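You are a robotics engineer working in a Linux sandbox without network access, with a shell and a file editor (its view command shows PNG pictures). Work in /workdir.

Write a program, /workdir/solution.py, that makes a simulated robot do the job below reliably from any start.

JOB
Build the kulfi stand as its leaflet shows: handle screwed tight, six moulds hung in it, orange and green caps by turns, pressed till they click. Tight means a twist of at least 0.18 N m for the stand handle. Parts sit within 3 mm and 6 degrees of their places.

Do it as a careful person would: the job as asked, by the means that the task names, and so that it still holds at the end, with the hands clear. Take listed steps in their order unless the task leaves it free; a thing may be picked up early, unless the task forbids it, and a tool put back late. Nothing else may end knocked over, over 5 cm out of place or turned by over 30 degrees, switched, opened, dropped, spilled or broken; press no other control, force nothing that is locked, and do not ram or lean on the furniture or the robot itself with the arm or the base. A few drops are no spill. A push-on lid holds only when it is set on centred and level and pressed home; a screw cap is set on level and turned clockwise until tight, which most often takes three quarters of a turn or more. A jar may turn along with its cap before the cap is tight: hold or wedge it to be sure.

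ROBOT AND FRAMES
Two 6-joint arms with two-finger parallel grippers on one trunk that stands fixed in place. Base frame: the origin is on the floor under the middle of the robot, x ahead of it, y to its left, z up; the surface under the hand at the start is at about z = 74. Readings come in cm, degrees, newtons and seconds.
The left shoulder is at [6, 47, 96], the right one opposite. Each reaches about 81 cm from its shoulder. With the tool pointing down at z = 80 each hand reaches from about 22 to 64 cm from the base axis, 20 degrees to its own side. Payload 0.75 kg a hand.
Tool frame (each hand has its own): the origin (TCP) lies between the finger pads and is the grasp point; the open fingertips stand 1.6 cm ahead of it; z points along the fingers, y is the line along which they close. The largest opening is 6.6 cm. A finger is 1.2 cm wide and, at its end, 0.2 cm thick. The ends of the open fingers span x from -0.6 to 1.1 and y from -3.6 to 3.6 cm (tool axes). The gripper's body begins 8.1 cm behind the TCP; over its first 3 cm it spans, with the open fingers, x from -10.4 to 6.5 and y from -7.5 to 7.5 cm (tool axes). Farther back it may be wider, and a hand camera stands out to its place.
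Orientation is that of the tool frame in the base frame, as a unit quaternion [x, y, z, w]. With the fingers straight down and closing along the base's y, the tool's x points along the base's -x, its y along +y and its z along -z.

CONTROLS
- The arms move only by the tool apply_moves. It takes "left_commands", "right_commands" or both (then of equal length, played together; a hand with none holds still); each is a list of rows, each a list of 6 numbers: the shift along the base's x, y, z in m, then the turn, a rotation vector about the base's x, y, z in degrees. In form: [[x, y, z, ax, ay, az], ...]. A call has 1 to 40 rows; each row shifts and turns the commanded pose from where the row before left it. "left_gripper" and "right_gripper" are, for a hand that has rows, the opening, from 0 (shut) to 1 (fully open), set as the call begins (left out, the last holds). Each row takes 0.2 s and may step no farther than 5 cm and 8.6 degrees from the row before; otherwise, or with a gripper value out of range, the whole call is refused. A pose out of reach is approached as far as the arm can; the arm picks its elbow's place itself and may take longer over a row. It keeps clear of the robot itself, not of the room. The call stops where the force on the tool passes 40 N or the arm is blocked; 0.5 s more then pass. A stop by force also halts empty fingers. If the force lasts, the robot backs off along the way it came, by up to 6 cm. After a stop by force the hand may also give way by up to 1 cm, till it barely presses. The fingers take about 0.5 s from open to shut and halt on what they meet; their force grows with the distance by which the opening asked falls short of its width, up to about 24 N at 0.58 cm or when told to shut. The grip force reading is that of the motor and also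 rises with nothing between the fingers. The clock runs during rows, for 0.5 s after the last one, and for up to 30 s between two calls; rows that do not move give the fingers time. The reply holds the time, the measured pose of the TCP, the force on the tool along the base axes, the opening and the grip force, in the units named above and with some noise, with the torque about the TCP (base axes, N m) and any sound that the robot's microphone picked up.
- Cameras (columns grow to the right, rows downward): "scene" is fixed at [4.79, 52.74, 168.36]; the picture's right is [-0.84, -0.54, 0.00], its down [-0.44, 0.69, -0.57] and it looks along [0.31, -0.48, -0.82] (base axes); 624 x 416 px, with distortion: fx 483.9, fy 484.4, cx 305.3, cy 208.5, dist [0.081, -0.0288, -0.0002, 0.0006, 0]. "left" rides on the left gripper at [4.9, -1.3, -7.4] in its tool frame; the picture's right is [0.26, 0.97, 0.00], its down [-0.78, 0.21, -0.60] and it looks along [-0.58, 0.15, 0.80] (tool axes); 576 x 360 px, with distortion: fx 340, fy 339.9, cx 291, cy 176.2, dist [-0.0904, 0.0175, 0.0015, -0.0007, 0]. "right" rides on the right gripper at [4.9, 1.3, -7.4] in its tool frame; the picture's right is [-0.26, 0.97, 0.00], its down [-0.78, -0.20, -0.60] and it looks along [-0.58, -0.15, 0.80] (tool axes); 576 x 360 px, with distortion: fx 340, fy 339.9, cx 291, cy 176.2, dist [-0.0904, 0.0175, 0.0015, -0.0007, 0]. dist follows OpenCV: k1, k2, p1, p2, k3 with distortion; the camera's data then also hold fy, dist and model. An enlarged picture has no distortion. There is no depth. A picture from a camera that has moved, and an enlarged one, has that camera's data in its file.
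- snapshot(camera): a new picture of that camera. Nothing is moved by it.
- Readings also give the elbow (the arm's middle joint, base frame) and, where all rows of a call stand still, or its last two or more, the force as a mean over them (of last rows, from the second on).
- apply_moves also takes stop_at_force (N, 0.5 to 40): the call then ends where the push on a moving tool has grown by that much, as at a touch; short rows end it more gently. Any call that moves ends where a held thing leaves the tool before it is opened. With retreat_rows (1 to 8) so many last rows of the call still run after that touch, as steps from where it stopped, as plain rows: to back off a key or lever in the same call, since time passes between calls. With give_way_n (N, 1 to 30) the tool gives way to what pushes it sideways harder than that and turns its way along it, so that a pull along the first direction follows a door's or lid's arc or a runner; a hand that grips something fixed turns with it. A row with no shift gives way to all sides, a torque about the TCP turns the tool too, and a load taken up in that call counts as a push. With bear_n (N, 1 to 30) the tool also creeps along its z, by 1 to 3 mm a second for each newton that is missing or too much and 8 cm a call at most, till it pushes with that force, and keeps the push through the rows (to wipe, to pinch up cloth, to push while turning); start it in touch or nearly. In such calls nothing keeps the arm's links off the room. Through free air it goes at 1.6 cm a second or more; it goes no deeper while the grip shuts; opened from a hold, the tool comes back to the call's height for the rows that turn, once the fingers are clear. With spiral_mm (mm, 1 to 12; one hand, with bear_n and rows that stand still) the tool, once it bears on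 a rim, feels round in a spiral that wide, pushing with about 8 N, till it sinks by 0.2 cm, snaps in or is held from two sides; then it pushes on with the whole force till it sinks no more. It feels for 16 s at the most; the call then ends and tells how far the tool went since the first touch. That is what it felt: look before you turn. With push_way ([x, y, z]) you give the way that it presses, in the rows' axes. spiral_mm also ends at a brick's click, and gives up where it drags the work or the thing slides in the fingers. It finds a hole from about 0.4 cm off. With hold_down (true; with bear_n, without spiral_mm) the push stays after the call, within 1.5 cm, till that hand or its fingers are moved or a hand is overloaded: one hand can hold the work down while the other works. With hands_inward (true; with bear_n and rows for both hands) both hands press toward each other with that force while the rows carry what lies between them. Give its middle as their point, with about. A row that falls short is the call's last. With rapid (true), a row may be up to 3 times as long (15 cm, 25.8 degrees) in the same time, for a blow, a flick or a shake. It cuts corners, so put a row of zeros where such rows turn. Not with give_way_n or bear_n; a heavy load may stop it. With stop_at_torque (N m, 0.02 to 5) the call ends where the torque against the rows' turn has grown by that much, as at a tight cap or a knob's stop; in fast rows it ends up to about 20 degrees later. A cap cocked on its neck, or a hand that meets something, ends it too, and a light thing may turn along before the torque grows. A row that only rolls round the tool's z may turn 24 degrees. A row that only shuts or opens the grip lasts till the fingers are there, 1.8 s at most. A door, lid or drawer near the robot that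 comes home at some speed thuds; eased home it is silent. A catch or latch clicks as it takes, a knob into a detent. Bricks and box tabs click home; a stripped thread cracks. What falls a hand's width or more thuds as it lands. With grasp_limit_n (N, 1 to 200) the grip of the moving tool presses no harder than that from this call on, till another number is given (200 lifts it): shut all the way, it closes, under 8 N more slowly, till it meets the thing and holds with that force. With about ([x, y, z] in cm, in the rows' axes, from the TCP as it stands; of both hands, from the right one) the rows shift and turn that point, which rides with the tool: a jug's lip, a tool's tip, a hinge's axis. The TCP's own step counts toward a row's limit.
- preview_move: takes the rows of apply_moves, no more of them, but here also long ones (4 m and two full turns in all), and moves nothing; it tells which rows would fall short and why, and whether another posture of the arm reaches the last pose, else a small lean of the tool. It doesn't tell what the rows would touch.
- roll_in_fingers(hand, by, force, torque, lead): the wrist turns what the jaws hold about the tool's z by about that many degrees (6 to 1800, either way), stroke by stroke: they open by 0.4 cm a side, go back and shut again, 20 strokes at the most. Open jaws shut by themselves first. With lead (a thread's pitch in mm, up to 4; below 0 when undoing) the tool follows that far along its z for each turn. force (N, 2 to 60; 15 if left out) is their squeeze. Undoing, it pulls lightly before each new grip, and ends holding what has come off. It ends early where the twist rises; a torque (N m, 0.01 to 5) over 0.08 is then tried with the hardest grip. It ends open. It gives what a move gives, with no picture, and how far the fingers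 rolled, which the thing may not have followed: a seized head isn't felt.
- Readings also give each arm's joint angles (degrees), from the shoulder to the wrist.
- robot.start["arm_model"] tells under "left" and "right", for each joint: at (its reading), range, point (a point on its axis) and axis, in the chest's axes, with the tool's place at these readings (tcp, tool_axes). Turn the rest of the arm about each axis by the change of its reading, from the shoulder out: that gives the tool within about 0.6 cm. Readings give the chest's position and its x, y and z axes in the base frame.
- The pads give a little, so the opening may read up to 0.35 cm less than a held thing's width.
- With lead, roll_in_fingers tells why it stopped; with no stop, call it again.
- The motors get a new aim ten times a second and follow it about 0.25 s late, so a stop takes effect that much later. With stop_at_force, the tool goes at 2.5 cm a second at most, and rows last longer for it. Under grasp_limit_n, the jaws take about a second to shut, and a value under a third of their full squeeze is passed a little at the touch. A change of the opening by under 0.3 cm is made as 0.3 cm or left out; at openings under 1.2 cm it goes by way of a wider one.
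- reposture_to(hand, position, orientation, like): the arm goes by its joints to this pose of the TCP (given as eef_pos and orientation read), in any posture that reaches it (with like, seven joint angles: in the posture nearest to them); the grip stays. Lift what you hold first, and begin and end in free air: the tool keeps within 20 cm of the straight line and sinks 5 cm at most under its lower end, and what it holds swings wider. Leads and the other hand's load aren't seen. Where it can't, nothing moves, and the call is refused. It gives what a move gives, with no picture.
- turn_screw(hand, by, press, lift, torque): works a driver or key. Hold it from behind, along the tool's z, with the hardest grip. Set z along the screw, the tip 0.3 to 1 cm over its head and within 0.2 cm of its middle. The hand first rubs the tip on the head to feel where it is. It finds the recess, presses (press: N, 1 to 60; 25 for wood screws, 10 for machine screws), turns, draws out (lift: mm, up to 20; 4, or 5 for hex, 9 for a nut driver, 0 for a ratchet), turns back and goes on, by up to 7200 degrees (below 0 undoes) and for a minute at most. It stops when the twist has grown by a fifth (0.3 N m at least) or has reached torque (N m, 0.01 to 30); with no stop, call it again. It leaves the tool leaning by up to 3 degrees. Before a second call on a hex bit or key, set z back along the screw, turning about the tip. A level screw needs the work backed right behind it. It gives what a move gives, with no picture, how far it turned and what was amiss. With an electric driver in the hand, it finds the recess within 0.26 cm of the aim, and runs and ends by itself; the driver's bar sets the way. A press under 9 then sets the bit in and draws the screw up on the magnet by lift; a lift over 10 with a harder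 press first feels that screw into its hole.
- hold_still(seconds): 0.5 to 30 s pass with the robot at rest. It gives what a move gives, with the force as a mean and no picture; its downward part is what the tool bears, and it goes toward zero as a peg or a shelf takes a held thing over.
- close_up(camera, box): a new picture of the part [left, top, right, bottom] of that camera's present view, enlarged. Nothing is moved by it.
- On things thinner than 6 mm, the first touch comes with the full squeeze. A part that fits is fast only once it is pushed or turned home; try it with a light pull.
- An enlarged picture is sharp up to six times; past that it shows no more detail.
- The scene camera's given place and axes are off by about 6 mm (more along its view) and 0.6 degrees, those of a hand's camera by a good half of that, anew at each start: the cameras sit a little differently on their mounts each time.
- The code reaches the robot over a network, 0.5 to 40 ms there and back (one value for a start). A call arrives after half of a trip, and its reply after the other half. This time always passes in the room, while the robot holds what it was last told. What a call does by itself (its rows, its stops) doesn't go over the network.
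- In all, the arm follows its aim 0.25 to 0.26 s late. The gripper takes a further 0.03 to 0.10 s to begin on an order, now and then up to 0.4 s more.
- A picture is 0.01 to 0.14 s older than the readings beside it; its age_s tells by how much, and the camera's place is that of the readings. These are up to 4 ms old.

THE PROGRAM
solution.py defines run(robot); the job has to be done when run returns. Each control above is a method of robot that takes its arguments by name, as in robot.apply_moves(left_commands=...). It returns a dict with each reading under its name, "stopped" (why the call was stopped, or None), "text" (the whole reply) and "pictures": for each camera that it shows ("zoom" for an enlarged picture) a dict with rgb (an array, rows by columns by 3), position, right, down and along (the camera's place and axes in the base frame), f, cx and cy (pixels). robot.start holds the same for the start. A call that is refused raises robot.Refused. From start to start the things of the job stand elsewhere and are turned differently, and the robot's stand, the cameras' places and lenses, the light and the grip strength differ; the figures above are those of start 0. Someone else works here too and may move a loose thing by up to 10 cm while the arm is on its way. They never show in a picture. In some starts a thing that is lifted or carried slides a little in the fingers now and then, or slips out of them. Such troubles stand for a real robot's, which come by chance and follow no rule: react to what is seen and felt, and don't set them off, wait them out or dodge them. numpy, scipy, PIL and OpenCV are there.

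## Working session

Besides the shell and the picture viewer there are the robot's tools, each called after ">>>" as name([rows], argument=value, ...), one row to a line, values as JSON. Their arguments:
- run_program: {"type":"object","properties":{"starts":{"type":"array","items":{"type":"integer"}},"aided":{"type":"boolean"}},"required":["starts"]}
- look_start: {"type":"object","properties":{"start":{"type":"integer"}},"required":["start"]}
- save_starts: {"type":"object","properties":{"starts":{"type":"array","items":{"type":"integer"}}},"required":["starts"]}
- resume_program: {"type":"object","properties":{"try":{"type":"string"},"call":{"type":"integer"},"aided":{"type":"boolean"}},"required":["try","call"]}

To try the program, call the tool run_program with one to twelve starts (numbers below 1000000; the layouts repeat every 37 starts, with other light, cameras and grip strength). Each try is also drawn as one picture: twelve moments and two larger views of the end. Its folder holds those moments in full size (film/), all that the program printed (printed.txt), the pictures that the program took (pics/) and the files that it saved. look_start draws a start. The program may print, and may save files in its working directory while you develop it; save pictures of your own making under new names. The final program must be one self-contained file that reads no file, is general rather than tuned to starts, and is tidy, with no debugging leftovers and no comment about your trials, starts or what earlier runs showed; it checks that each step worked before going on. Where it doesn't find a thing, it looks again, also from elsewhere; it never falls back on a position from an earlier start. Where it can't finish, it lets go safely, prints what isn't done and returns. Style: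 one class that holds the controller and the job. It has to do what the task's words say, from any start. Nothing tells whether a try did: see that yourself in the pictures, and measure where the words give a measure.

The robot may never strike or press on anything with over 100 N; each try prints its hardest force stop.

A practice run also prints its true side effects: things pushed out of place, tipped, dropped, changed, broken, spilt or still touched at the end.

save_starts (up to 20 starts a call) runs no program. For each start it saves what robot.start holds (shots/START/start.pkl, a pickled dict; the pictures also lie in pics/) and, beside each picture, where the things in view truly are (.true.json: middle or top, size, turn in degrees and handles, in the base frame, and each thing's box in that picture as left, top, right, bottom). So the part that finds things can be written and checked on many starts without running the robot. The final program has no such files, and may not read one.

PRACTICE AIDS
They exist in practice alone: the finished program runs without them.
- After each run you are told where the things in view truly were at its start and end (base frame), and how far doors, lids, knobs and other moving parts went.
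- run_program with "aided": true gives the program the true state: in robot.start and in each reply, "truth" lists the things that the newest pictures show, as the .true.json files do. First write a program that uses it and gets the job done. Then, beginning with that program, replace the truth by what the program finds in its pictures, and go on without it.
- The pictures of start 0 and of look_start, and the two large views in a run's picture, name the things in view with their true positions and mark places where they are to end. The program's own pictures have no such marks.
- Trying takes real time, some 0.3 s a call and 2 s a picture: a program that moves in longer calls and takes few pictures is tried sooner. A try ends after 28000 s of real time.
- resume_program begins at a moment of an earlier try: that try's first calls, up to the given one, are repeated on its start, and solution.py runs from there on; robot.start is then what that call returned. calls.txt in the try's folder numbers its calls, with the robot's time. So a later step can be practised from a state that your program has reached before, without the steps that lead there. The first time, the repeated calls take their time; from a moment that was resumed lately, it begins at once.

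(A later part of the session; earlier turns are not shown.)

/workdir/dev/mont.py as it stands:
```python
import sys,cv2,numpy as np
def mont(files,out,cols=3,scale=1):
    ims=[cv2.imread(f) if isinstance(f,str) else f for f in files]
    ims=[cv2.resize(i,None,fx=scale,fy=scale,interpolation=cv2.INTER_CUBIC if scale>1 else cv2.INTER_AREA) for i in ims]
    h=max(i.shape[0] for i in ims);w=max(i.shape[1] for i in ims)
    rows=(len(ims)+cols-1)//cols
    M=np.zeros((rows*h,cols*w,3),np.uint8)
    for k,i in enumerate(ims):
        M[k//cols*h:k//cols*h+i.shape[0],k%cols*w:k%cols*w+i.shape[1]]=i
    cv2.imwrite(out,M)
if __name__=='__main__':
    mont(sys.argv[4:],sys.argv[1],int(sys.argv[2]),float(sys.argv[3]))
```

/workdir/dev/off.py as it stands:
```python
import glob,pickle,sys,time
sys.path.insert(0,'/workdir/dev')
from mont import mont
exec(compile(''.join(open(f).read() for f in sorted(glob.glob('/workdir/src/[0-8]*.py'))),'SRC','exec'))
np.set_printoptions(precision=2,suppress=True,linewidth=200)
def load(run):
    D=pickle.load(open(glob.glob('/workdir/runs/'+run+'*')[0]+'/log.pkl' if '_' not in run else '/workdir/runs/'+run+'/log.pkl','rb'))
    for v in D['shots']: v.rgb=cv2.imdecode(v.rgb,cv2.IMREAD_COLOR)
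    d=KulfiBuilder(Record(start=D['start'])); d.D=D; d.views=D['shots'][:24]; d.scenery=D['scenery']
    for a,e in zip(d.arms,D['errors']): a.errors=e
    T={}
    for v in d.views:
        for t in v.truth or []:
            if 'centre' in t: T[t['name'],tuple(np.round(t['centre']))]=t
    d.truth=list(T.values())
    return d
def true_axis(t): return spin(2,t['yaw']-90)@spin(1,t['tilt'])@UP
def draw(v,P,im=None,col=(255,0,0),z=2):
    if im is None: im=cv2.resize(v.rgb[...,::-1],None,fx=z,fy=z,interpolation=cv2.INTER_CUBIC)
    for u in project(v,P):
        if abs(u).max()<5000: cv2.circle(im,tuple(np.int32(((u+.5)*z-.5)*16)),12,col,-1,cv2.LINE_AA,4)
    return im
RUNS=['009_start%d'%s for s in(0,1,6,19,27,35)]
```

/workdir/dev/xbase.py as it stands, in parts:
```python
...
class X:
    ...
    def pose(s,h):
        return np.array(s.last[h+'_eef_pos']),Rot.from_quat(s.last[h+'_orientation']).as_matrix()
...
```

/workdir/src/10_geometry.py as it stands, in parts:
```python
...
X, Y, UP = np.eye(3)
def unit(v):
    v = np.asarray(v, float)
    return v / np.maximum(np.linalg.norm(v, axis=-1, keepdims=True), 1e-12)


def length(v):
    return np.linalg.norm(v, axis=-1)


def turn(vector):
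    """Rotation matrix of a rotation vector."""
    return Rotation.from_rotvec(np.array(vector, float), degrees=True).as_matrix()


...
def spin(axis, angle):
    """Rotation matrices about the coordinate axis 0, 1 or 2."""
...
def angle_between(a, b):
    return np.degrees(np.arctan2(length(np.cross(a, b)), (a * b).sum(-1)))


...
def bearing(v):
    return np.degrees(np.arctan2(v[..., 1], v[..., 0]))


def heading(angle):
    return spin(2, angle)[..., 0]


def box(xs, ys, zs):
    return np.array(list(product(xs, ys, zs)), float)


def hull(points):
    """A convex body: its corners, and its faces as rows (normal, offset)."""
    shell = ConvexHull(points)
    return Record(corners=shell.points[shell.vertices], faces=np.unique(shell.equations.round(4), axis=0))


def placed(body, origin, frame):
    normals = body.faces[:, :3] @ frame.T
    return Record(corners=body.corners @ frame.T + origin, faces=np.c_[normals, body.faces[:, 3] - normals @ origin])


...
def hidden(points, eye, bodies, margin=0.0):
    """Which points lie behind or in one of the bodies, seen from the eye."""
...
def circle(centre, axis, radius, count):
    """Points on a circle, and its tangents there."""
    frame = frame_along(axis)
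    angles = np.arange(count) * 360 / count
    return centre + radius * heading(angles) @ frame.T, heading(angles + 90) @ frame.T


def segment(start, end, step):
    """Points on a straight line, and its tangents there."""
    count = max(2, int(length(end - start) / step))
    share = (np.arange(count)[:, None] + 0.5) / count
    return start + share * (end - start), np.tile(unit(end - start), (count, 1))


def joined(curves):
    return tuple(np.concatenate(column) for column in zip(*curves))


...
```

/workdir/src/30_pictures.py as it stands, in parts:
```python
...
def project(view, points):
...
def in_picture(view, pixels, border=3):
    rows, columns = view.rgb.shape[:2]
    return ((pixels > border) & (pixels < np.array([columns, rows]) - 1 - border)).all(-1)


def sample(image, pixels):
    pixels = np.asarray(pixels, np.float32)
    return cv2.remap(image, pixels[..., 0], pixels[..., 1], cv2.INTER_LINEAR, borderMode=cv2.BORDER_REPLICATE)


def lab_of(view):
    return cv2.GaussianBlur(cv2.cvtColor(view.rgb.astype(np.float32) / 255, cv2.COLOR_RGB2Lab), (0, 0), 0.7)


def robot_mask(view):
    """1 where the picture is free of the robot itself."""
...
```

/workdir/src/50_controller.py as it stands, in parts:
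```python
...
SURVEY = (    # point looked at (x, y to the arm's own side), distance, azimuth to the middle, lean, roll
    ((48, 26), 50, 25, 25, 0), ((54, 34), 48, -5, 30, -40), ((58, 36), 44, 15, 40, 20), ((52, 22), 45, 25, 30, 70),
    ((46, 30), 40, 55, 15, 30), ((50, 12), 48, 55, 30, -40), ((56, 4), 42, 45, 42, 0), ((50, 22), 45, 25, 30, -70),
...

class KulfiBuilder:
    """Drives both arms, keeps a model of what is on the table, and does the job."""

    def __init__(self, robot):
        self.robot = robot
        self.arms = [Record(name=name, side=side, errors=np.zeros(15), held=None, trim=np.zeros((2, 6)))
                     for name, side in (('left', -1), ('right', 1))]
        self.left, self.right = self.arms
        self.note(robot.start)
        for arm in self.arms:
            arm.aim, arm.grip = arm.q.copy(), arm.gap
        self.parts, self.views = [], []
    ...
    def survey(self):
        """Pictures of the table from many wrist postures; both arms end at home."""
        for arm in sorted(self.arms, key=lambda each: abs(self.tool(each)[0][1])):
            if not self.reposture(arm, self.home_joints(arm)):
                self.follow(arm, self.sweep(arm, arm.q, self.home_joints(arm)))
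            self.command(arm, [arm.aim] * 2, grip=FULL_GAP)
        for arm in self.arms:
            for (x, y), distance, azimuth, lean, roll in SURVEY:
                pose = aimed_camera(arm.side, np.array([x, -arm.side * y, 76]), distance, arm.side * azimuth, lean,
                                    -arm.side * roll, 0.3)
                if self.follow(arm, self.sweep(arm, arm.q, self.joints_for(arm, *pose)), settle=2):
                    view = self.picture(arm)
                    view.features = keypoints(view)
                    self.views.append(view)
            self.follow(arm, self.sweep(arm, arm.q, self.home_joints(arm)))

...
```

```bash
cd /workdir && python3 - <<'E'
s=open('src/50_controller.py').read()
a=s.index("    ((48, 26), 50"); b=s.index("\n\n\nclass Kulfi")
s=s[:a]+"""    ((58, 36), 44, 15, 40, 20), ((56, 4), 42, 45, 42, 0), ((54, 34), 48, -5, 30, -40), ((45, 30), 41, 55, 15, 30),
    ((50, 22), 45, 25, 30, -70), ((50, 12), 48, 55, 30, -40), ((38, 44), 46, 35, 10, -60), ((30, 40), 48, 45, 15, -40),
    ((54, 16), 40, 72, 45, 0), ((44, 8), 46, 40, 20, 25), ((34, 4), 46, 60, 15, 50), ((54, 22), 40, -22, 45, 0),
    ((52, 22), 45, 25, 30, 70), ((44, 38), 46, 35, 15, 80), ((52, 44), 48, -40, 0, 70))"""+s[b:]
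s=s.replace("-arm.side * roll, 0.3)","-arm.side * roll)")
open('src/50_controller.py','w').write(s)
E
cat > src/20_shapes.py <<'E'
# ---------------------------------------------------------------- the things of the job

TABLE, BOARD_TOP, RACK_TOP = 74.0, 74.8, 80.8
BOARD = (17.0, 12.5)                                      # half length and half width
RACK_FROM, RACK_HALF_WIDTH = -7.0, 8.0                    # in the mould board's frame
RACK_HOLES = box((-3.5, 4.5, 12.5), (-4, 4), (0,))
DISC_HOLES = 6.2 * heading(60.0 * np.arange(6))
DISC_PLATE, HOLE_RADIUS = 0.3, 1.87


def turned_shape(profile, rings=(), recess=None, holes=(), colour=None, tinted=()):
    """A solid of revolution. Profile and rings are (radius, height); a recess is (radius, height, mouth radius)."""
    profile = np.array(profile, float)
    slices = [(a, b) for a, b in zip(profile, profile[1:]) if b[1] > a[1]]
    bodies = [hull(np.concatenate([circle(z * UP, UP, r, 12)[0] for r, z in ends])) for ends in slices]
    rim = np.r_[[(0.1, profile[0, 1])], profile, [(0.1, profile[-1, 1])]]
    stations = np.concatenate([np.linspace(a, b, int(length(b - a) / 0.9) + 1, endpoint=False)
                               for a, b in zip(rim, rim[1:])] + [rim[-1:]])
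    skin = np.concatenate([circle(z * UP, UP, r, int(2 * np.pi * r / 0.7) + 1)[0] for r, z in stations])
    return Record(profile=profile, slices=slices, rings=list(rings), recess=recess, holes=holes, wires=(),
                  bodies=bodies, skin=skin, height=profile[-1, 1], colour=colour, tinted=np.array(tinted, float))


def flat_shape(outlines, holes=(), bodies=()):
    """A thing known by closed outlines and holes in level planes."""
    wires = [(a, b) for corners in outlines for a, b in zip(corners, np.roll(corners, 1, 0))]
    skin = [box(*(np.linspace(low, high, int((high - low) / 0.9) + 1) for low, high in zip(b.min(0), b.max(0))))
            for b in bodies]
    return Record(profile=(), slices=(), rings=[], recess=None, holes=holes, wires=wires, height=0.0, colour=None,
                  bodies=[hull(b) for b in bodies], skin=np.concatenate(skin + [np.zeros((0, 3))]))


def rectangle(xs, ys, z):
    return box(xs, ys, (z,))[[0, 1, 3, 2]]


def rack_shape():
    top, xs, w = RACK_TOP - BOARD_TOP, (RACK_FROM, BOARD[0]), RACK_HALF_WIDTH
    walls = [box(xs, (way * (w - 0.8), way * w), (0, top)) for way in (1, -1)]
    outlines = [rectangle((-BOARD[0], BOARD[0]), (-BOARD[1], BOARD[1]), 0), rectangle(xs, (-w, w), top)]
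    return flat_shape(outlines, [(hole + top * UP, HOLE_RADIUS) for hole in RACK_HOLES],
                      walls + [box(xs, (-w, w), (top - 0.4, top))])


def cap_shape(colour):
    return turned_shape([(2.4, 0), (2.4, 1.6)], colour=colour, tinted=circle(1.6 * UP, UP, 1.4, 6)[0])


SHAPES = {
    'foot': turned_shape([(7.6, 0), (7.6, 0.35), (0.95, 0.35), (0.95, 0.9), (0.39, 0.9), (0.39, 10.0), (0.27, 10.2)]),
    'sleeve': turned_shape([(1, 0), (1, 5.8)], rings=[(0.5, 0), (0.5, 5.8)], colour='black',
                           tinted=np.outer(np.linspace(0.6, 5.2, 6), UP)),
    'disc': turned_shape([(8.8, 0), (8.8, DISC_PLATE), (1.2, DISC_PLATE), (1.2, 2)], rings=[(0.5, 2)],
                         holes=[(hole + DISC_PLATE * UP, HOLE_RADIUS) for hole in DISC_HOLES]),
    'handle': turned_shape([(1.07, 0), (1.07, 1.4), (0.76, 1.4), (0.76, 5.75), (1.47, 6.4), (1.47, 7.9), (1.08, 8.35)],
                           rings=[(0.5, 0)], colour='black', tinted=np.outer(np.linspace(0.6, 7.8, 8), UP)),
    'mould': turned_shape([(0.8, 0), (1.86, 5.3), (2.1, 5.6), (2.1, 8.0), (2.05, 8.6)], rings=[(1.85, 8.6)],
                          recess=(1.78, 8.0, 1.85)),
    'orange cap': cap_shape('orange'),
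    'green cap': cap_shape('green'),
    'cap board': flat_shape([rectangle((-BOARD[0], BOARD[0]), (-BOARD[1], BOARD[1]), 0)]),
    'rack': rack_shape(),
}


def thing(kind, origin, frame, **more):
    return Record(kind=kind, shape=SHAPES[kind], origin=np.array(origin, float), frame=frame, **more)


def point_on(part, height):
    return part.origin + height * part.frame[:, 2]


def middle_of(part):
    return point_on(part, part.shape.height / 2)


def tilt_of(part):
    return angle_between(part.frame[:, 2], UP)


def bodies_of(parts):
    return [placed(body, part.origin, part.frame) for part in parts for body in part.shape.bodies]


def skin_of(part):
    return part.shape.skin @ part.frame.T + part.origin


def self_hidden(shape, points, eye):
    """Which points of a solid of revolution the solid itself hides; all in its own frame."""
    covered = np.zeros(len(points), bool)
    sight = eye - points
    sight[:, 2] += 1e-9
    for (r0, z0), (r1, z1) in shape.slices:
        ends = (np.array([[z0 + 0.01], [z1 - 0.01]]) - points[:, 2]) / sight[:, 2]
        first, last = np.maximum(ends.min(0), 0), np.minimum(ends.max(0), 1)
        slope = (r1 - r0) / (z1 - z0)
        radius, growth = r0 - 0.01 + slope * (points[:, 2] - z0), slope * sight[:, 2]
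        a = (sight[:, :2] ** 2).sum(1) - growth ** 2
        b = (sight[:, :2] * points[:, :2]).sum(1) - radius * growth
        c = (points[:, :2] ** 2).sum(1) - radius ** 2
        t = np.array([first, last, np.clip(-b / np.maximum(a, 1e-9), first, last)])
        covered |= (first < last) & ((a * t * t + 2 * b * t + c).min(0) < 0)
    return covered


@lru_cache(None)
def fixed_edges(kind, step):
    shape = SHAPES[kind]
    rings = [(z * UP, r) for r, z in [*shape.profile, *shape.rings]] + list(shape.holes)
    return joined([circle(centre, UP, r, int(max(8, 2 * np.pi * r / step))) for centre, r in rings]
                  + [segment(a, b, step) for a, b in shape.wires])


def outline(part, eye, step):
    """Points and tangents of the part's edges and contours that face the eye."""
    shape, eye = part.shape, (eye - part.origin) @ part.frame
    curves = [fixed_edges(part.kind, step)]
    towards = unit(eye * [1, 1, 0])
    for (r0, z0), (r1, z1) in shape.slices:
        cosine = (r0 + (r1 - r0) / (z1 - z0) * (eye[2] - z0)) / max(length(eye[:2]), 1e-6)
        if z1 - z0 > step and abs(cosine) < 1:
            for way in (1, -1):
                out = cosine * towards + way * np.sqrt(1 - cosine ** 2) * np.array([-towards[1], towards[0], 0])
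                curves.append(segment(z0 * UP + r0 * out, z1 * UP + r1 * out, step))
    points, tangents = joined(curves)
    seen = ~(self_hidden(shape, points, eye) if shape.slices else hidden(points, eye, shape.bodies, -0.05))
    points, tangents = points[seen], tangents[seen]
    if shape.recess and eye[2] > shape.height:
        radius, z, mouth = shape.recess
        ring, along = circle(z * UP, UP, radius, int(2 * np.pi * radius / step))
        seen = length((ring + (eye - ring) * (shape.height - z) / (eye[2] - z))[:, :2]) < mouth - 0.1
        points, tangents = np.r_[points, ring[seen]], np.r_[tangents, along[seen]]
    return points @ part.frame.T + part.origin, tangents @ part.frame.T


def rest_poses(kind):
    """The ways a thing may rest: (height of its middle, tilt, bearings to try)."""
    ground, half = (TABLE + BOARD_TOP) / 2, SHAPES[kind].height / 2
    around = np.arange(0, 360, 12)
    return {'foot': [(TABLE + half, 0, [0])],
            'disc': [(BOARD_TOP + half, 0, np.arange(0, 60, 5))],
            'sleeve': [(ground + half, 0, [0]), (ground + 1, 90, np.arange(0, 180, 12))],
            'handle': [(ground + half, 0, [0]), (ground + 1.3, 87, around)],
            'mould': [(TABLE + half, 0, [0]), (BOARD_TOP + 0.2 + half, 0, [0]), (ground + 1.6, 82, around)],
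            'cap board': [(BOARD_TOP, 0, np.arange(-20, 21, 2))],
            'rack': [(BOARD_TOP, 0, np.arange(-20, 21, 2))]}.get(kind, [(ground + 0.2 + half, 0, [0])])


E
cat > src/40_finding.py <<'E'
# ---------------------------------------------------------------- finding and measuring things

COLOURS = ('black', 'orange', 'green')
DIRECTIONS = 8
SEEN = 1 << 16    # a map holds SEEN where the view is free, plus the strength of what it shows


def colour_shares(rgb):
    """How black, orange and green pixels are, each from 0 to 1."""
    red, green, blue = np.moveaxis(rgb.astype(np.float32) + 1, -1, 0)
    black = np.minimum((135 - rgb.max(-1).astype(np.float32)) / 35, (0.62 - (red - blue) / red) / 0.12)
    orange = np.minimum(np.minimum(((red - blue) / red - 0.62) / 0.08, (red - 140) / 40), (red / green - 1.1) / 0.1)
    return np.clip([black, orange, (green / np.maximum(red, blue) - 1.05) / 0.15], 0, 1)


def ground_maps(view, low, size, cell, level, blur):
    """Edge strength by direction, and colours, of a picture laid onto a level plane."""
    xs, ys = (low[i] + cell * np.arange(size[i]) for i in range(2))
    grid = np.stack([*np.meshgrid(xs, ys, indexing='ij'), np.full(size, level)], -1)
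    pixels = project(view, grid)
    if not hasattr(view, 'free'):
        view.free = robot_mask(view)
    free = in_picture(view, pixels) & (sample(view.free, pixels) > 0) & ((grid - view.eye) @ view.frame[:, 2] > 3)
    footprint = cell * view.focal[0] / length(grid.mean((0, 1)) - view.eye)
    rgb = sample(cv2.GaussianBlur(view.rgb, (0, 0), max(0.6, 0.45 * footprint)), pixels)
    lab = cv2.cvtColor(rgb.astype(np.float32) / 255, cv2.COLOR_RGB2Lab)
    dx, dy = (cv2.Sobel(lab, -1, *order, scale=1 / 8) for order in ((0, 1), (1, 0)))
    xx, xy, yy = (dx * dx).sum(-1), (dx * dy).sum(-1), (dy * dy).sum(-1)
    layers = []
    for angle in np.arange(DIRECTIONS) * 2 * np.pi / DIRECTIONS:
        along = (xx + yy + (xx - yy) * np.cos(angle)) / 2 + xy * np.sin(angle)
        edge = np.maximum(xx + yy - 4 * along, 0).astype(np.float32)
        edge = edge / (edge + 2.0 ** 2)
        edge = cv2.GaussianBlur(edge, (0, 0), blur / cell)
        layers.append(0.5 + (edge - 0.8 * cv2.blur(edge, (int(2.5 / cell) | 1,) * 2)) / 2)
    layers += list(0.35 + 0.5 * colour_shares(rgb))
    return (np.array(layers) * 255 + SEEN).astype(np.int32) * free


def search(kinds, centre, radius, views, step=0.5):
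    """The best-matching rest poses of each kind within a square around the centre: (score, part), best first."""
    cell, level = 0.4 * step, TABLE + 3
    offsets = np.arange(-radius, radius + step / 2, step)
    shapes = [SHAPES[kind] for kind in kinds]
    reach = radius + 7 + max(BOARD[0] if shape.wires else shape.profile[:, 0].max() for shape in shapes)
    low, count = np.asarray(centre[:2]) - reach, int(2 * reach / cell)
    trials = []
    for kind in kinds:
        for height, tilt, bearings in rest_poses(kind):
            for frame in spin(2, np.array(bearings, float)) @ spin(1, tilt):
                origin = np.array([*centre[:2], height]) - frame[:, 2] * SHAPES[kind].height / 2
                trials.append(thing(kind, origin, frame))
    strength, seen, asked = np.zeros((3, len(trials), len(offsets), len(offsets)), np.float32)
    for view in views:
        maps = ground_maps(view, low, (count, count), cell, level, 0.3 * step).ravel()
        for index, trial in enumerate(trials):
            points, tangents = outline(trial, view.eye, 1.5 if trial.shape.wires else 0.6)
            sight = points - view.eye
            flat = tangents - sight * (tangents[:, 2:] / sight[:, 2:])
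            layer = np.round(bearing(flat) * DIRECTIONS / 180).astype(int) % DIRECTIONS
            if trial.shape.colour:
                tinted = np.tile(trial.shape.tinted, (3, 1)) @ trial.frame.T + trial.origin
                sight = np.r_[sight, tinted - view.eye]
                layer = np.r_[layer, [DIRECTIONS + COLOURS.index(trial.shape.colour)] * len(tinted)]
            scale = (level - view.eye[2]) / np.minimum(sight[:, 2:], -1)
            i, j = (np.clip((view.eye[k] + scale * (sight[:, k:k + 1] + offsets) - low[k]) / cell + 0.5, 0,
                            count - 1).astype(np.int32) for k in range(2))
            total = maps.take(((layer[:, None].astype(np.int32) * count + i) * count)[:, :, None] + j[:, None]).sum(0)
            strength[index] += total % SEEN / 127.5 - total // SEEN
            seen[index] += total // SEEN
            asked[index] += len(layer)
    score = strength / (seen + 0.3 * asked / len(views) + 0.1 * asked)
    found = []
    for kind in kinds:
        chosen = [index for index, trial in enumerate(trials) if trial.kind == kind]
        for upright in (True, False):
            group = np.array([index for index in chosen if (tilt_of(trials[index]) < 1) == upright], int)
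            if not len(group):
                continue
            best = score[group].max(0)
            for i, j in np.argwhere(best == ndimage.maximum_filter(best, int(2.5 / step) | 1)):
                trial = trials[group[score[group, i, j].argmax()]]
                found.append((best[i, j], thing(kind, trial.origin + [offsets[i], offsets[j], 0], trial.frame)))
    return sorted(found, key=lambda entry: -entry[0])


def edge_profiles(part, view, blockers, reach):
    """Across each visible edge of the part, the picture's contrast every half pixel, and how the edge moves there.

    The slopes are pixels per cm of shift and per degree of turn about the part's middle.
    """
    scale = view.focal[0] / length(middle_of(part) - view.eye)
    size = max(part.shape.height, np.ptp(fixed_edges(part.kind, 1.0)[0][:, 0]))
    points, tangents = outline(part, view.eye, round(float(np.clip(5 / scale, size / 45, 1.0)), 1))
    pixels = project(view, points)
    keep = in_picture(view, pixels, 5) & ((points - view.eye) @ view.frame[:, 2] > 2)
    keep[keep] = ~hidden(points[keep], view.eye, view.robot, 0.08)
    keep[keep] = ~hidden(points[keep], view.eye, blockers, -0.03)
    if keep.sum() < 3:
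        return None
    points, tangents, pixels = points[keep], tangents[keep], pixels[keep]
    along = unit(project(view, points + 0.01 * tangents) - pixels)
    across = along[:, ::-1] * [-1, 1]
    span = int(2 * (reach * scale + 4))
    line = pixels[:, None] + np.arange(-span - 1, span + 2)[:, None] / 2 * across[:, None]
    if not hasattr(view, 'lab'):
        view.lab = lab_of(view)
    strips = [sample(view.lab, line + shift * along[:, None]) for shift in (-1.5, 0, 1.5)]
    colours = sum(strips) / 3
    contrast = length(colours[:, 2:] - colours[:, :-2])
    slant = length(strips[2] - strips[0])[:, 1:-1] / 3
    shifts = np.stack([((project(view, points + 0.01 * axis) - pixels) * across).sum(1) / 0.01 for axis in np.eye(3)], 1)
    return Record(contrast=contrast, clean=np.maximum(contrast - 1.5 * slant, 0), span=span, scale=scale,
                  slopes=np.c_[shifts, np.cross(points - middle_of(part), shifts) * np.pi / 180], across=across)


def nearest_edges(profile, width):
    """For each profile, the offset in pixels of the edge that fits best within about the width, and its weight."""
    contrast, offsets = profile.contrast, np.arange(1 - profile.span, profile.span) / 2
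    peak = (contrast[:, 1:-1] >= contrast[:, 2:]) & (contrast[:, 1:-1] > contrast[:, :-2])
    merit = peak * np.sqrt(profile.clean[:, 1:-1]) * np.exp(-0.5 * (offsets / width) ** 2)
    row, best = np.arange(len(merit)), merit.argmax(1)
    a, b, c = (contrast[row, best + k] for k in range(3))
    offset = offsets[best] + 0.25 * np.clip((a - c) / np.minimum(a - 2 * b + c, -1e-6), -1, 1)
    return offset, np.clip((profile.clean[row, best + 1] - 0.7) / 1.5, 0, 1) * (merit.max(1) > 0)


def nudged(part, change):
    """The part shifted by change[:3] and turned about its middle by change[3:]."""
    rotation, middle = turn(change[3:]), middle_of(part)
    return thing(part.kind, middle + change[:3] + rotation @ (part.origin - middle), rotation @ part.frame)


def fit(guess, views, spread, blockers=()):
    """The pose near the guess whose outline matches the views best.

    The columns of spread are the guess's independent uncertainties (shift, turn). The result's support is the
    share of its visible outline that lies on an edge, its evidence that outline's count of points, and its doubt
    the uncertainty of its middle.
    """
    part, moved = nudged(guess, np.zeros(6)), np.zeros(spread.shape[1])
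    part.support = part.evidence = 0.0
    part.doubt = np.inf
    extent = length(fixed_edges(part.kind, 1.0)[0] - UP * part.shape.height / 2).max()
    wander = max(length(spread[:3].T).max(), np.radians(length(spread[3:].T).max()) * extent / 2)
    chance = np.random.default_rng(0)
    for stage in (1, 0.5, 0, 0, 0):
        profiles = [p for p in (edge_profiles(part, view, blockers, 3 * wander * stage + 0.1) for view in views) if p]
        if not profiles:
            return part
        slopes = np.concatenate([p.slopes for p in profiles]) @ spread
        if stage:
            moved = moved + best_change(profiles, slopes, moved, stage, wander, chance)
        else:
            change, part_doubt, support = refined_change(profiles, slopes, moved)
            moved = moved + change
        part = nudged(guess, spread @ moved)
        part.support, part.evidence, part.doubt = 0.0, len(slopes), np.inf
    part.support = support
    part.doubt = np.sqrt(np.linalg.eigvalsh(spread[:3] @ part_doubt @ spread[:3].T)[-1])
    return part


def best_change(profiles, slopes, moved, stage, wander, chance):
    """A coarse fit: tries ever closer sets of pose changes against the blurred edge profiles."""
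    best = np.zeros(len(moved))
    spans = np.concatenate([np.full(len(p.clean), p.span) for p in profiles])
    starts = np.cumsum(2 * spans + 1) - spans - 1
    for width in stage * np.array([1, 0.5, 0.25, 0.12]):
        table = []
        for p in profiles:
            edge = p.clean ** 2 / (p.clean ** 2 + 1.5 ** 2) * (0.6 + 0.4 * p.clean / (p.clean + 6))
            edge = edge * (p.contrast >= 0.9 * ndimage.maximum_filter1d(p.contrast, 5, axis=1))
            sigma = max(1.5, 0.4 * width * wander * p.scale)
            table.append(ndimage.gaussian_filter1d(edge, sigma, axis=1).ravel() * sigma ** 0.7)
        tries = best + width * chance.normal(size=(400, len(best))) * (np.arange(400) > 0)[:, None]
        cells = np.clip(np.rint(2 * tries @ slopes.T).astype(int), -spans, spans) + starts
        merit = np.concatenate(table)[cells].mean(1)
        best = tries[(merit * (1 - 0.01 * ((tries + moved) ** 2).sum(1))).argmax()]
    return best


def refined_change(profiles, slopes, moved):
    """A least-squares step to the nearest edges, in which each picture may be off by its calibration."""
    offsets, weights = joined([nearest_edges(p, max(1.5, 0.06 * p.scale)) for p in profiles])
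    tolerance = np.concatenate([np.full(len(p.clean), max(0.7, 0.03 * p.scale)) for p in profiles])
    slack = np.zeros((len(slopes), 2 * len(profiles)))
    first = 0
    for k, p in enumerate(profiles):
        slack[first:first + len(p.across), 2 * k:2 * k + 2] = p.across * max(0.25, 0.03 * p.scale)
        first += len(p.across)
    slopes = np.c_[slopes, slack]
    change, prior = np.zeros(slopes.shape[1]), np.r_[moved, np.zeros(slack.shape[1])]
    for _ in range(5):
        miss = (offsets - slopes @ change) / tolerance
        weight = 0.5 * weights / (1 + miss ** 2) / tolerance ** 2
        covariance = np.linalg.inv(slopes.T @ (slopes * weight[:, None]) + np.eye(len(change)))
        change = covariance @ (slopes.T @ (weight * offsets) - prior)
    count = len(moved)
    return change[:count], covariance[:count, :count], float((weights * np.exp(-0.25 * miss ** 2)).mean())


def loose_spread(part, shift=0.35):
    """Uncertainty of a thing found in a rest pose."""
    if tilt_of(part) > 45:
        level = unit(np.cross(UP, part.frame[:, 2]))
        return np.c_[np.diag([shift, shift, 0.4, 0, 0, 0])[:, :3], np.r_[0, 0, 0, 6 * UP], np.r_[0, 0, 0, 7 * level]]
    lean = 6 if part.kind.endswith(' cap') else 0.1 if part.shape.wires else 1
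    yaw = 1 if part.shape.wires else 2.5 if part.kind == 'disc' else 0.01
    return np.diag([shift, shift, 0.4, lean, lean, yaw])


def views_of(point, views, count):
    """The views that show a place best, as far as they do at all."""
    probes = point + np.r_[[np.zeros(3)], 5 * heading(60.0 * np.arange(6))]
    merits = [(in_picture(view, project(view, probes)) & ((probes - view.eye) @ view.frame[:, 2] > 3)
               & ~hidden(probes, view.eye, view.robot)).mean() * unit(view.eye - point)[2]
              / np.sqrt(length(view.eye - point)) for view in views]
    return [views[index] for index in np.argsort(merits)[::-1][:count] if merits[index] > 0]


E
cat > dev/t3.py <<'E'
from off import *
for r in RUNS if len(sys.argv)<2 else sys.argv[1:]:
    d=load(r); t0=time.time(); print(r)
    for kind,c in(('rack',(52,27)),('cap board',(48,-27))):
        V=views_of(np.array([*c,76.]),d.views,8); F=search([kind],c,18,V,0.8)
        p=fit(F[0][1],d.views,loose_spread(F[0][1],.5))
        print('  ',kind,'%.2f %.2f'%(F[0][0],F[1][0]),F[0][1].origin,p.origin,bearing(p.frame[:,0]).round(1),'%.2f %d %.2f'%(p.support,p.evidence,p.doubt),'%.1fs'%(time.time()-t0))
        if kind=='rack':
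            rack=p
            if r==RUNS[0]: ims=[draw(v,outline(p,v.eye,.8)[0]) for v in V[:2]]; mont([i[:480,150:900] for i in ims],'tmp/a.png',2,.9)
E
python3 dev/t3.py
```

```text
009_start0
   rack 0.19 0.18 [45.2 25.8 74.8] [45.27 25.43 74.84] 2.2 0.64 2640 0.01 0.6s
   cap board 0.33 0.26 [ 48.4 -29.8  74.8] [ 48.66 -29.68  74.79] 0.1 0.96 1091 0.02 0.9s
009_start1
   rack 0.13 0.12 [40.4 21.  74.8] [40.46 21.38 74.49] 0.3 0.54 2538 0.01 0.5s
   cap board 0.28 0.24 [ 42.8 -34.6  74.8] [ 43.3  -34.88  74.53] 1.8 0.94 780 0.02 0.8s
009_start6
   rack 0.20 0.18 [44.4 26.6 74.8] [44.64 26.61 74.78] 0.7 0.57 2824 0.01 0.5s
   cap board 0.24 0.18 [ 45.2 -29.8  74.8] [ 45.41 -29.4   74.92] 0.5 0.84 1093 0.02 0.8s
009_start19
   rack 0.22 0.13 [62.  20.2 74.8] [62.31 19.89 74.77] -0.0 0.63 3655 0.01 0.5s
   cap board 0.28 0.20 [ 61.2 -35.4  74.8] [ 61.04 -35.46  74.66] -0.5 0.84 1527 0.02 0.8s
009_start27
   rack 0.24 0.16 [49.2 35.4 74.8] [49.35 35.47 74.84] 0.1 0.63 2282 0.02 0.4s
   cap board 0.29 0.20 [ 50.8 -20.2  74.8] [ 50.55 -20.12  74.65] -0.3 0.79 1522 0.02 0.8s
009_start35
   rack 0.22 0.15 [51.6 15.4 74.8] [51.34 15.51 74.8 ] -2.4 0.61 3453 0.01 0.6s
   cap board 0.26 0.23 [ 51.6 -39.4  74.8] [ 51.27 -39.24  74.9 ] 0.5 0.78 1011 0.02 0.9s
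```

View /workdir/tmp/a.png

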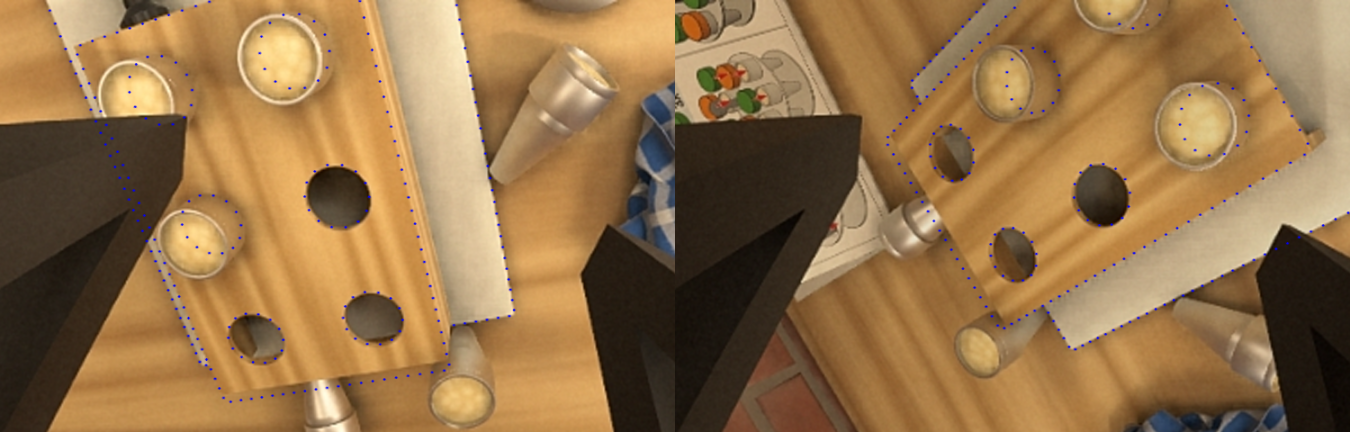

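```bash
cd /workdir && python3 - <<'E'
s=open('src/20_shapes.py').read()
s=s.replace("RACK_FROM, RACK_HALF_WIDTH = -7.0, 8.0                    #","RACK_ENDS, RACK_HALF_WIDTH = (-7.5, 16.5), 8.0            #").replace("(RACK_FROM, BOARD[0])","RACK_ENDS")
open('src/20_shapes.py','w').write(s)
s=open('src/40_finding.py').read()
s=s.replace('''def views_of(''','''def tint_of(part, views, blockers=()):
    """How well the part has its kind's colour in the views, from 0 to 1."""
    if not part.shape.colour:
        return 1.0
    points, shares = part.shape.tinted @ part.frame.T + part.origin, []
    for view in views:
        pixels = project(view, points)
        seen = in_picture(view, pixels) & ~hidden(points, view.eye, [*view.robot, *blockers])
        shares += list(colour_shares(sample(view.rgb, pixels[None])[0])[COLOURS.index(part.shape.colour)][seen])
    return float(np.mean(shares)) if shares else 0.0


def views_of(''')
open('src/40_finding.py','w').write(s)
E
cat > dev/t4.py <<'E'
from off import *
NM={'foot':'foot','sleeve':'sleeve','disc':'disc','handle':'handle','mould':'mould','orange cap':'orange cap','green cap':'green cap'}
for r in RUNS if len(sys.argv)<2 else sys.argv[1:]:
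    d=load(r); t0=time.time(); print(r)
    F=search(['rack'],(52,27),18,views_of(np.array([52,27,76.]),d.views,8),0.8)
    rack=max((fit(p,d.views,loose_spread(p,.5)) for _,p in F[:3]),key=lambda p:p.support); B=bodies_of([rack])
    C=[]
    for x in(28,44,60,76):
        for y in np.arange(-48,57,16):
            kinds=[k for k in NM if (y>-20 or k not in('mould','sleeve','handle')) and (y<10 or k in('mould','sleeve','handle','foot'))]
            V=views_of(np.array([x,y,76.]),d.views,6)
            if V: C+=search(kinds,(x,y),8,V)[:60]
    C.sort(key=lambda e:-e[0]); print(' search %.1f'%(time.time()-t0))
    for k in NM:
        T=[t for t in d.truth if k in t['name']]; L=[]
        for sc,p in [c for c in C if c[1].kind==k]:
            if len(L)>=len(T)+(6 if k=='mould' else 2): break
            if any(length(middle_of(p)-m)<1.5 for m,_ in L): continue
            V=views_of(middle_of(p),d.views,8); f=fit(p,V,loose_spread(p),B)
            t=min(T,key=lambda t:length(t['centre']-middle_of(f))); ok=length(t['centre']-middle_of(f))<1.2 and (angle_between(true_axis(t),f.frame[:,2])<20 or k=='sleeve')
            L.append((middle_of(p),'%s%.2f/%.2f/%s'%('+' if ok else '(',sc,f.support,'%.1f'%tint_of(f,V,B) if f.shape.colour else 'L' if tilt_of(f)>45 else 'U')+('' if ok else ')')))
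        print('  ',k[:6],len(T),*[s for _,s in L])
    print(' total %.1f'%(time.time()-t0))
E
python3 dev/t4.py
```

```text
009_start0
 search 9.4
   foot 1 +0.33/0.73/U (0.13/0.18/U) (0.13/0.20/U)
   sleeve 1 +0.36/0.80/0.6 (0.34/0.44/0.9) (0.33/0.46/0.9)
   disc 1 +0.30/0.69/U (0.10/0.15/U) (0.10/0.14/U)
   handle 1 (0.25/0.28/0.7) (0.23/0.21/0.9) (0.23/0.47/1.0)
   mould 6 +0.29/0.67/U +0.29/0.72/U +0.27/0.71/U +0.23/0.62/U (0.20/0.27/L) (0.20/0.48/L) (0.20/0.28/L) (0.20/0.25/L) (0.17/0.32/L) (0.17/0.31/L) (0.17/0.48/L) (0.16/0.33/L)
   orange 3 +0.51/0.88/1.0 +0.48/0.93/1.0 +0.45/0.89/1.0 (0.25/0.90/0.0) (0.23/0.86/0.0)
   green  3 +0.50/0.90/1.0 +0.48/0.86/1.0 +0.45/0.90/1.0 (0.23/0.89/0.0) (0.23/0.88/0.0)
 total 11.1
009_start1
 search 9.2
   foot 1 +0.31/0.78/U (0.11/0.16/U) (0.10/0.18/U)
   sleeve 1 +0.43/0.73/0.8 (0.28/0.00/0.0) (0.24/0.00/0.0)
   disc 1 +0.26/0.67/U (0.13/0.23/U) (0.10/0.20/U)
   handle 1 (0.22/0.27/0.9) (0.21/0.24/0.5) (0.21/0.26/0.8)
   mould 6 +0.31/0.71/U +0.28/0.67/U +0.25/0.66/U +0.24/0.64/U +0.24/0.65/U +0.23/0.64/U (0.18/0.33/L) (0.18/0.36/U) (0.18/0.36/U) (0.17/0.27/L) (0.17/0.23/L) (0.16/0.30/L)
   orange 3 +0.49/0.91/1.0 (0.26/0.84/0.0) (0.22/0.91/0.0) +0.17/0.99/0.0 (0.10/0.54/0.0)
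   green  3 +0.44/0.91/1.0 (0.40/0.84/1.0) (0.21/0.91/0.0) (0.20/0.54/1.0) (0.20/0.70/0.9)
 total 10.8
009_start6
 search 9.5
   foot 1 +0.27/0.73/U (0.12/0.27/U) (0.10/0.22/U)
   sleeve 1 +0.45/0.73/0.9 (0.32/0.50/1.0) (0.25/0.17/0.9)
   disc 1 +0.31/0.69/U (0.09/0.20/U) (0.09/0.15/U)
   handle 1 (0.26/0.46/1.0) (0.23/0.21/0.8) (0.19/0.20/0.8)
   mould 6 +0.34/0.71/U +0.29/0.70/U +0.22/0.58/U +0.22/0.58/U +0.20/0.53/U (0.20/0.30/L) (0.19/0.29/L) (0.19/0.55/U) (0.18/0.27/L) (0.18/0.29/L) (0.17/0.35/U) (0.17/0.47/L)
   orange 3 +0.55/0.85/1.0 +0.42/0.83/1.0 (0.40/0.66/1.0) (0.24/0.90/0.0) (0.23/0.90/0.0)
   green  3 +0.52/0.90/1.0 +0.50/0.90/1.0 +0.41/0.78/1.0 (0.27/0.85/0.0) (0.19/0.83/0.0)
 total 11.3
009_start19
 search 9.3
   foot 1 +0.37/0.74/U (0.11/0.17/U) (0.10/0.21/U)
   sleeve 1 (0.36/0.50/1.0) +0.35/0.73/0.9 (0.28/0.25/0.8)
   disc 1 +0.39/0.77/U (0.09/0.16/U) (0.09/0.22/U)
   handle 1 (0.27/0.68/1.0) (0.22/0.18/0.7) (0.22/0.14/0.5)
   mould 6 +0.23/0.64/U (0.22/0.30/L) +0.22/0.60/U (0.19/0.25/L) (0.19/0.60/U) (0.19/0.26/L) (0.18/0.42/L) +0.18/0.55/U (0.18/0.31/L) (0.18/0.20/L) (0.17/0.44/U) (0.17/0.20/L)
   orange 3 +0.55/0.96/1.0 +0.53/0.93/1.0 +0.53/0.95/1.0 (0.28/0.96/0.0) (0.27/0.95/0.0)
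   green  3 +0.54/0.96/1.0 +0.53/0.95/1.0 (0.48/0.92/1.0) (0.29/0.96/0.0) (0.26/0.95/0.0)
 total 11.1
009_start27
 search 9.9
   foot 1 +0.38/0.74/U (0.11/0.22/U) (0.10/0.16/U)
   sleeve 1 (0.36/0.49/1.0) (0.31/0.66/1.0) +0.31/0.68/0.9
   disc 1 +0.32/0.73/U (0.09/0.26/U) (0.08/0.14/U)
   handle 1 (0.33/0.65/1.0) (0.26/0.18/0.8) (0.24/0.47/1.0)
   mould 6 +0.29/0.73/U +0.26/0.65/U +0.25/0.57/U (0.24/0.46/L) +0.23/0.60/U (0.23/0.40/L) (0.22/0.32/L) +0.22/0.65/U (0.20/0.35/L) +0.20/0.66/U (0.19/0.52/L) (0.19/0.31/L)
   orange 3 +0.52/0.91/0.9 (0.40/0.94/0.9) +0.34/0.90/0.4 (0.29/0.92/0.0) (0.19/0.93/0.0)
   green  3 +0.55/0.92/1.0 +0.46/0.80/1.0 (0.45/0.93/1.0) (0.28/0.91/0.0) (0.19/0.94/0.0)
 total 11.8
009_start35
 search 10.9
   foot 1 +0.28/0.73/U (0.11/0.29/U) (0.11/0.18/U)
   sleeve 1 +0.43/0.70/0.8 (0.28/0.49/0.8) (0.27/0.70/0.8)
   disc 1 +0.34/0.68/U (0.11/0.23/U) (0.09/0.12/U)
   handle 1 (0.23/0.22/0.8) +0.22/0.55/0.8 (0.22/0.26/0.7)
   mould 6 +0.26/0.55/U +0.26/0.54/U +0.25/0.57/U +0.21/0.51/U +0.20/0.54/U (0.18/0.45/L) (0.18/0.55/U) (0.18/0.58/U) (0.17/0.40/U) (0.17/0.30/L) (0.16/0.43/L) +0.16/0.38/L
   orange 3 +0.45/0.87/0.9 +0.44/0.90/0.9 (0.39/0.90/1.0) (0.27/0.90/1.0) (0.26/0.90/0.0)
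   green  3 +0.52/0.90/1.0 +0.48/0.89/1.0 +0.38/0.82/1.0 (0.23/0.90/0.0) (0.22/0.87/0.0)
 total 12.7
```

```bash
cd /workdir && cat > dev/t5.py <<'E'
from off import *
out=[]
for r in RUNS:
    d=load(r)
    t=[t for t in d.truth if 'foot' in t['name']][0]; f=thing('foot',np.array(t['centre'])-5.1*UP,np.eye(3)); f=fit(f,views_of(f.origin,d.views,12),loose_spread(f,.6)); sh=middle_of(f)-t['centre']; print(r,'shift',sh)
    F=search(['rack'],(52,27),18,views_of(np.array([52,27,76.]),d.views,8),0.8)
    rack=max((fit(p,d.views,loose_spread(p,.5)) for _,p in F[:3]),key=lambda p:p.support); B=bodies_of([rack])
    for t in d.truth:
        k=[k for k in SHAPES if k in t['name']][0]
        if t['tilt']>45:
            c=t['centre']+sh; V=views_of(c,d.views,8); F=[(s,p) for s,p in search([k],c,2,V[:6]) if tilt_of(p)>45][:1]
            for s,p in F:
                f=fit(p,V,loose_spread(p),B); print('  ',k,'true yaw %.0f tilt %.0f'%(t['yaw'],t['tilt']),'score %.2f'%s,middle_of(p)-c,middle_of(f)-c,'az %.0f %.0f tilt %.0f sup %.2f ev %d'%(bearing(p.frame[:,2]),bearing(f.frame[:,2]),tilt_of(f),f.support,f.evidence),len(V))
                v=V[0]; u=np.int32(project(v,c)*3); im=np.pad(draw(v,outline(f,v.eye,.5)[0],z=3),((150,150),(150,150),(0,0))); out.append(im[u[1]+20:u[1]+280,u[0]+20:u[0]+280])
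        elif 'cap' in k and t['tilt']>1: print('  ',k,t['tilt'],t['yaw'])
mont(out,'tmp/a.png',5,1)
E
python3 dev/t5.py
```

```text
009_start0 shift [0.61 0.23 0.25]
   mould true yaw 170 tilt 77 score 0.17 [ 0.   -0.    0.05] [-0.15  0.17 -0.17] az 132 135 tilt 77 sup 0.64 ev 478 8
   mould true yaw 38 tilt 77 score 0.14 [ 0.   -0.5   0.05] [-0.15  0.1  -0.07] az 12 2 tilt 78 sup 0.60 ev 367 8
   handle true yaw -88 tilt 87 score 0.24 [-0.5   0.5  -0.65] [-0.1   0.06 -0.15] az 12 8 tilt 87 sup 0.51 ev 225 8
009_start1 shift [0.28 0.38 0.08]
   handle true yaw 129 tilt 94 score 0.16 [ 0.    0.   -0.08] [-0.17 -0.17 -0.14] az -144 -144 tilt 95 sup 0.53 ev 104 5
   orange cap 13 -92.0
   green cap 17 120.0
   orange cap 16 98.0
   green cap 13 5.0
009_start6 shift [-0.26  0.7   0.26]
   mould true yaw 2 tilt 86 score 0.14 [ 0.   -0.5  -0.26] [-0.18 -0.07 -0.28] az -96 -90 tilt 85 sup 0.51 ev 520 8
   handle true yaw -161 tilt 86 score 0.24 [-0.5   0.5  -0.66] [-0.5   0.41 -0.49] az 12 15 tilt 85 sup 0.42 ev 192 8
   orange cap 14 169.0
   orange cap 17 19.0
009_start19 shift [ 0.7  -0.48  0.1 ]
   sleeve true yaw 115 tilt 90 score 0.37 [0.  0.  0.3] [ 0.1   0.1  -0.09] az 24 25 tilt 90 sup 0.73 ev 260 8
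   mould true yaw -1 tilt 90 score 0.15 [ 0.   0.5 -0.2] [-0.35 -0.   -0.31] az 96 90 tilt 92 sup 0.36 ev 353 8
   mould true yaw 175 tilt 86 score 0.13 [ 0.   0.  -0.1] [ 0.08 -0.05 -0.09] az -84 -89 tilt 86 sup 0.52 ev 523 8
   handle true yaw -87 tilt 94 score 0.33 [ 0.   0.  -0.1] [ 0.08  0.03 -0.05] az -96 -88 tilt 93 sup 0.68 ev 487 8
   orange cap 13 -81.0
   green cap 13 94.0
009_start27 shift [ 0.13 -0.28  0.22]
   mould true yaw -98 tilt 86 score 0.17 [ 0.5   0.   -0.22] [ 0.16  0.05 -0.33] az 0 1 tilt 83 sup 0.58 ev 249 8
   handle true yaw -33 tilt 94 score 0.35 [ 0.    0.   -0.22] [-0.02  0.05 -0.03] az -36 -34 tilt 93 sup 0.65 ev 496 8
   orange cap 16 114.0
   orange cap 12 57.0
   green cap 15 85.0
009_start35 shift [0.56 0.85 0.16]
   mould true yaw -5 tilt 92 score 0.12 [ 0.   -0.5  -0.36] [-0.16 -0.12 -0.15] az -96 -95 tilt 92 sup 0.47 ev 545 8
   handle true yaw 179 tilt 87 score 0.26 [-0.5  -0.5   0.24] [-0.43 -0.38 -0.21] az 84 84 tilt 87 sup 0.56 ev 193 8
   green cap 11 -20.0
   orange cap 18 26.0Traceback (most recent call last):
  File "/workdir/dev/t5.py", line 9, in <module>
    k=[k for k in SHAPES if k in t['name']][0]
      ~~~~~~~~~~~~~~~~~~~~~~~~~~~~~~~~~~~~~^^^
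IndexError: list index out of range
```

View /workdir/tmp/a.png

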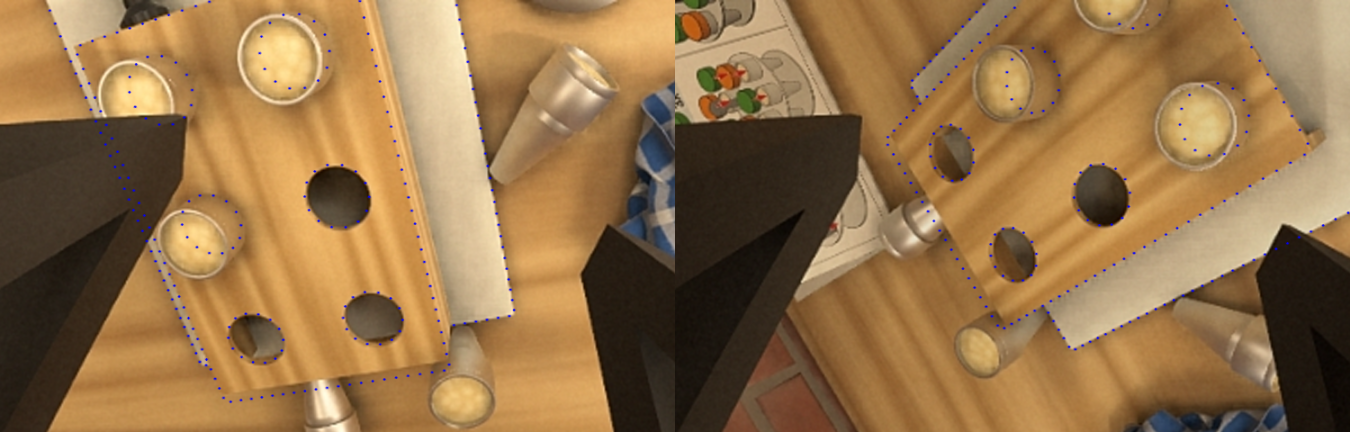

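```bash
cd /workdir && sed -i "s/k=\[k for k in SHAPES if k in t\['name'\]\]\[0\]/k=([k for k in SHAPES if k in t['name'] and 'board' not in t['name']]+['-'])[0]/; s/if t\['tilt'\]>45:/if t['tilt']>45 and k!='-':/" dev/t5.py && rm tmp/a.png && python3 dev/t5.py >/dev/null
```

```text
(no output)
```

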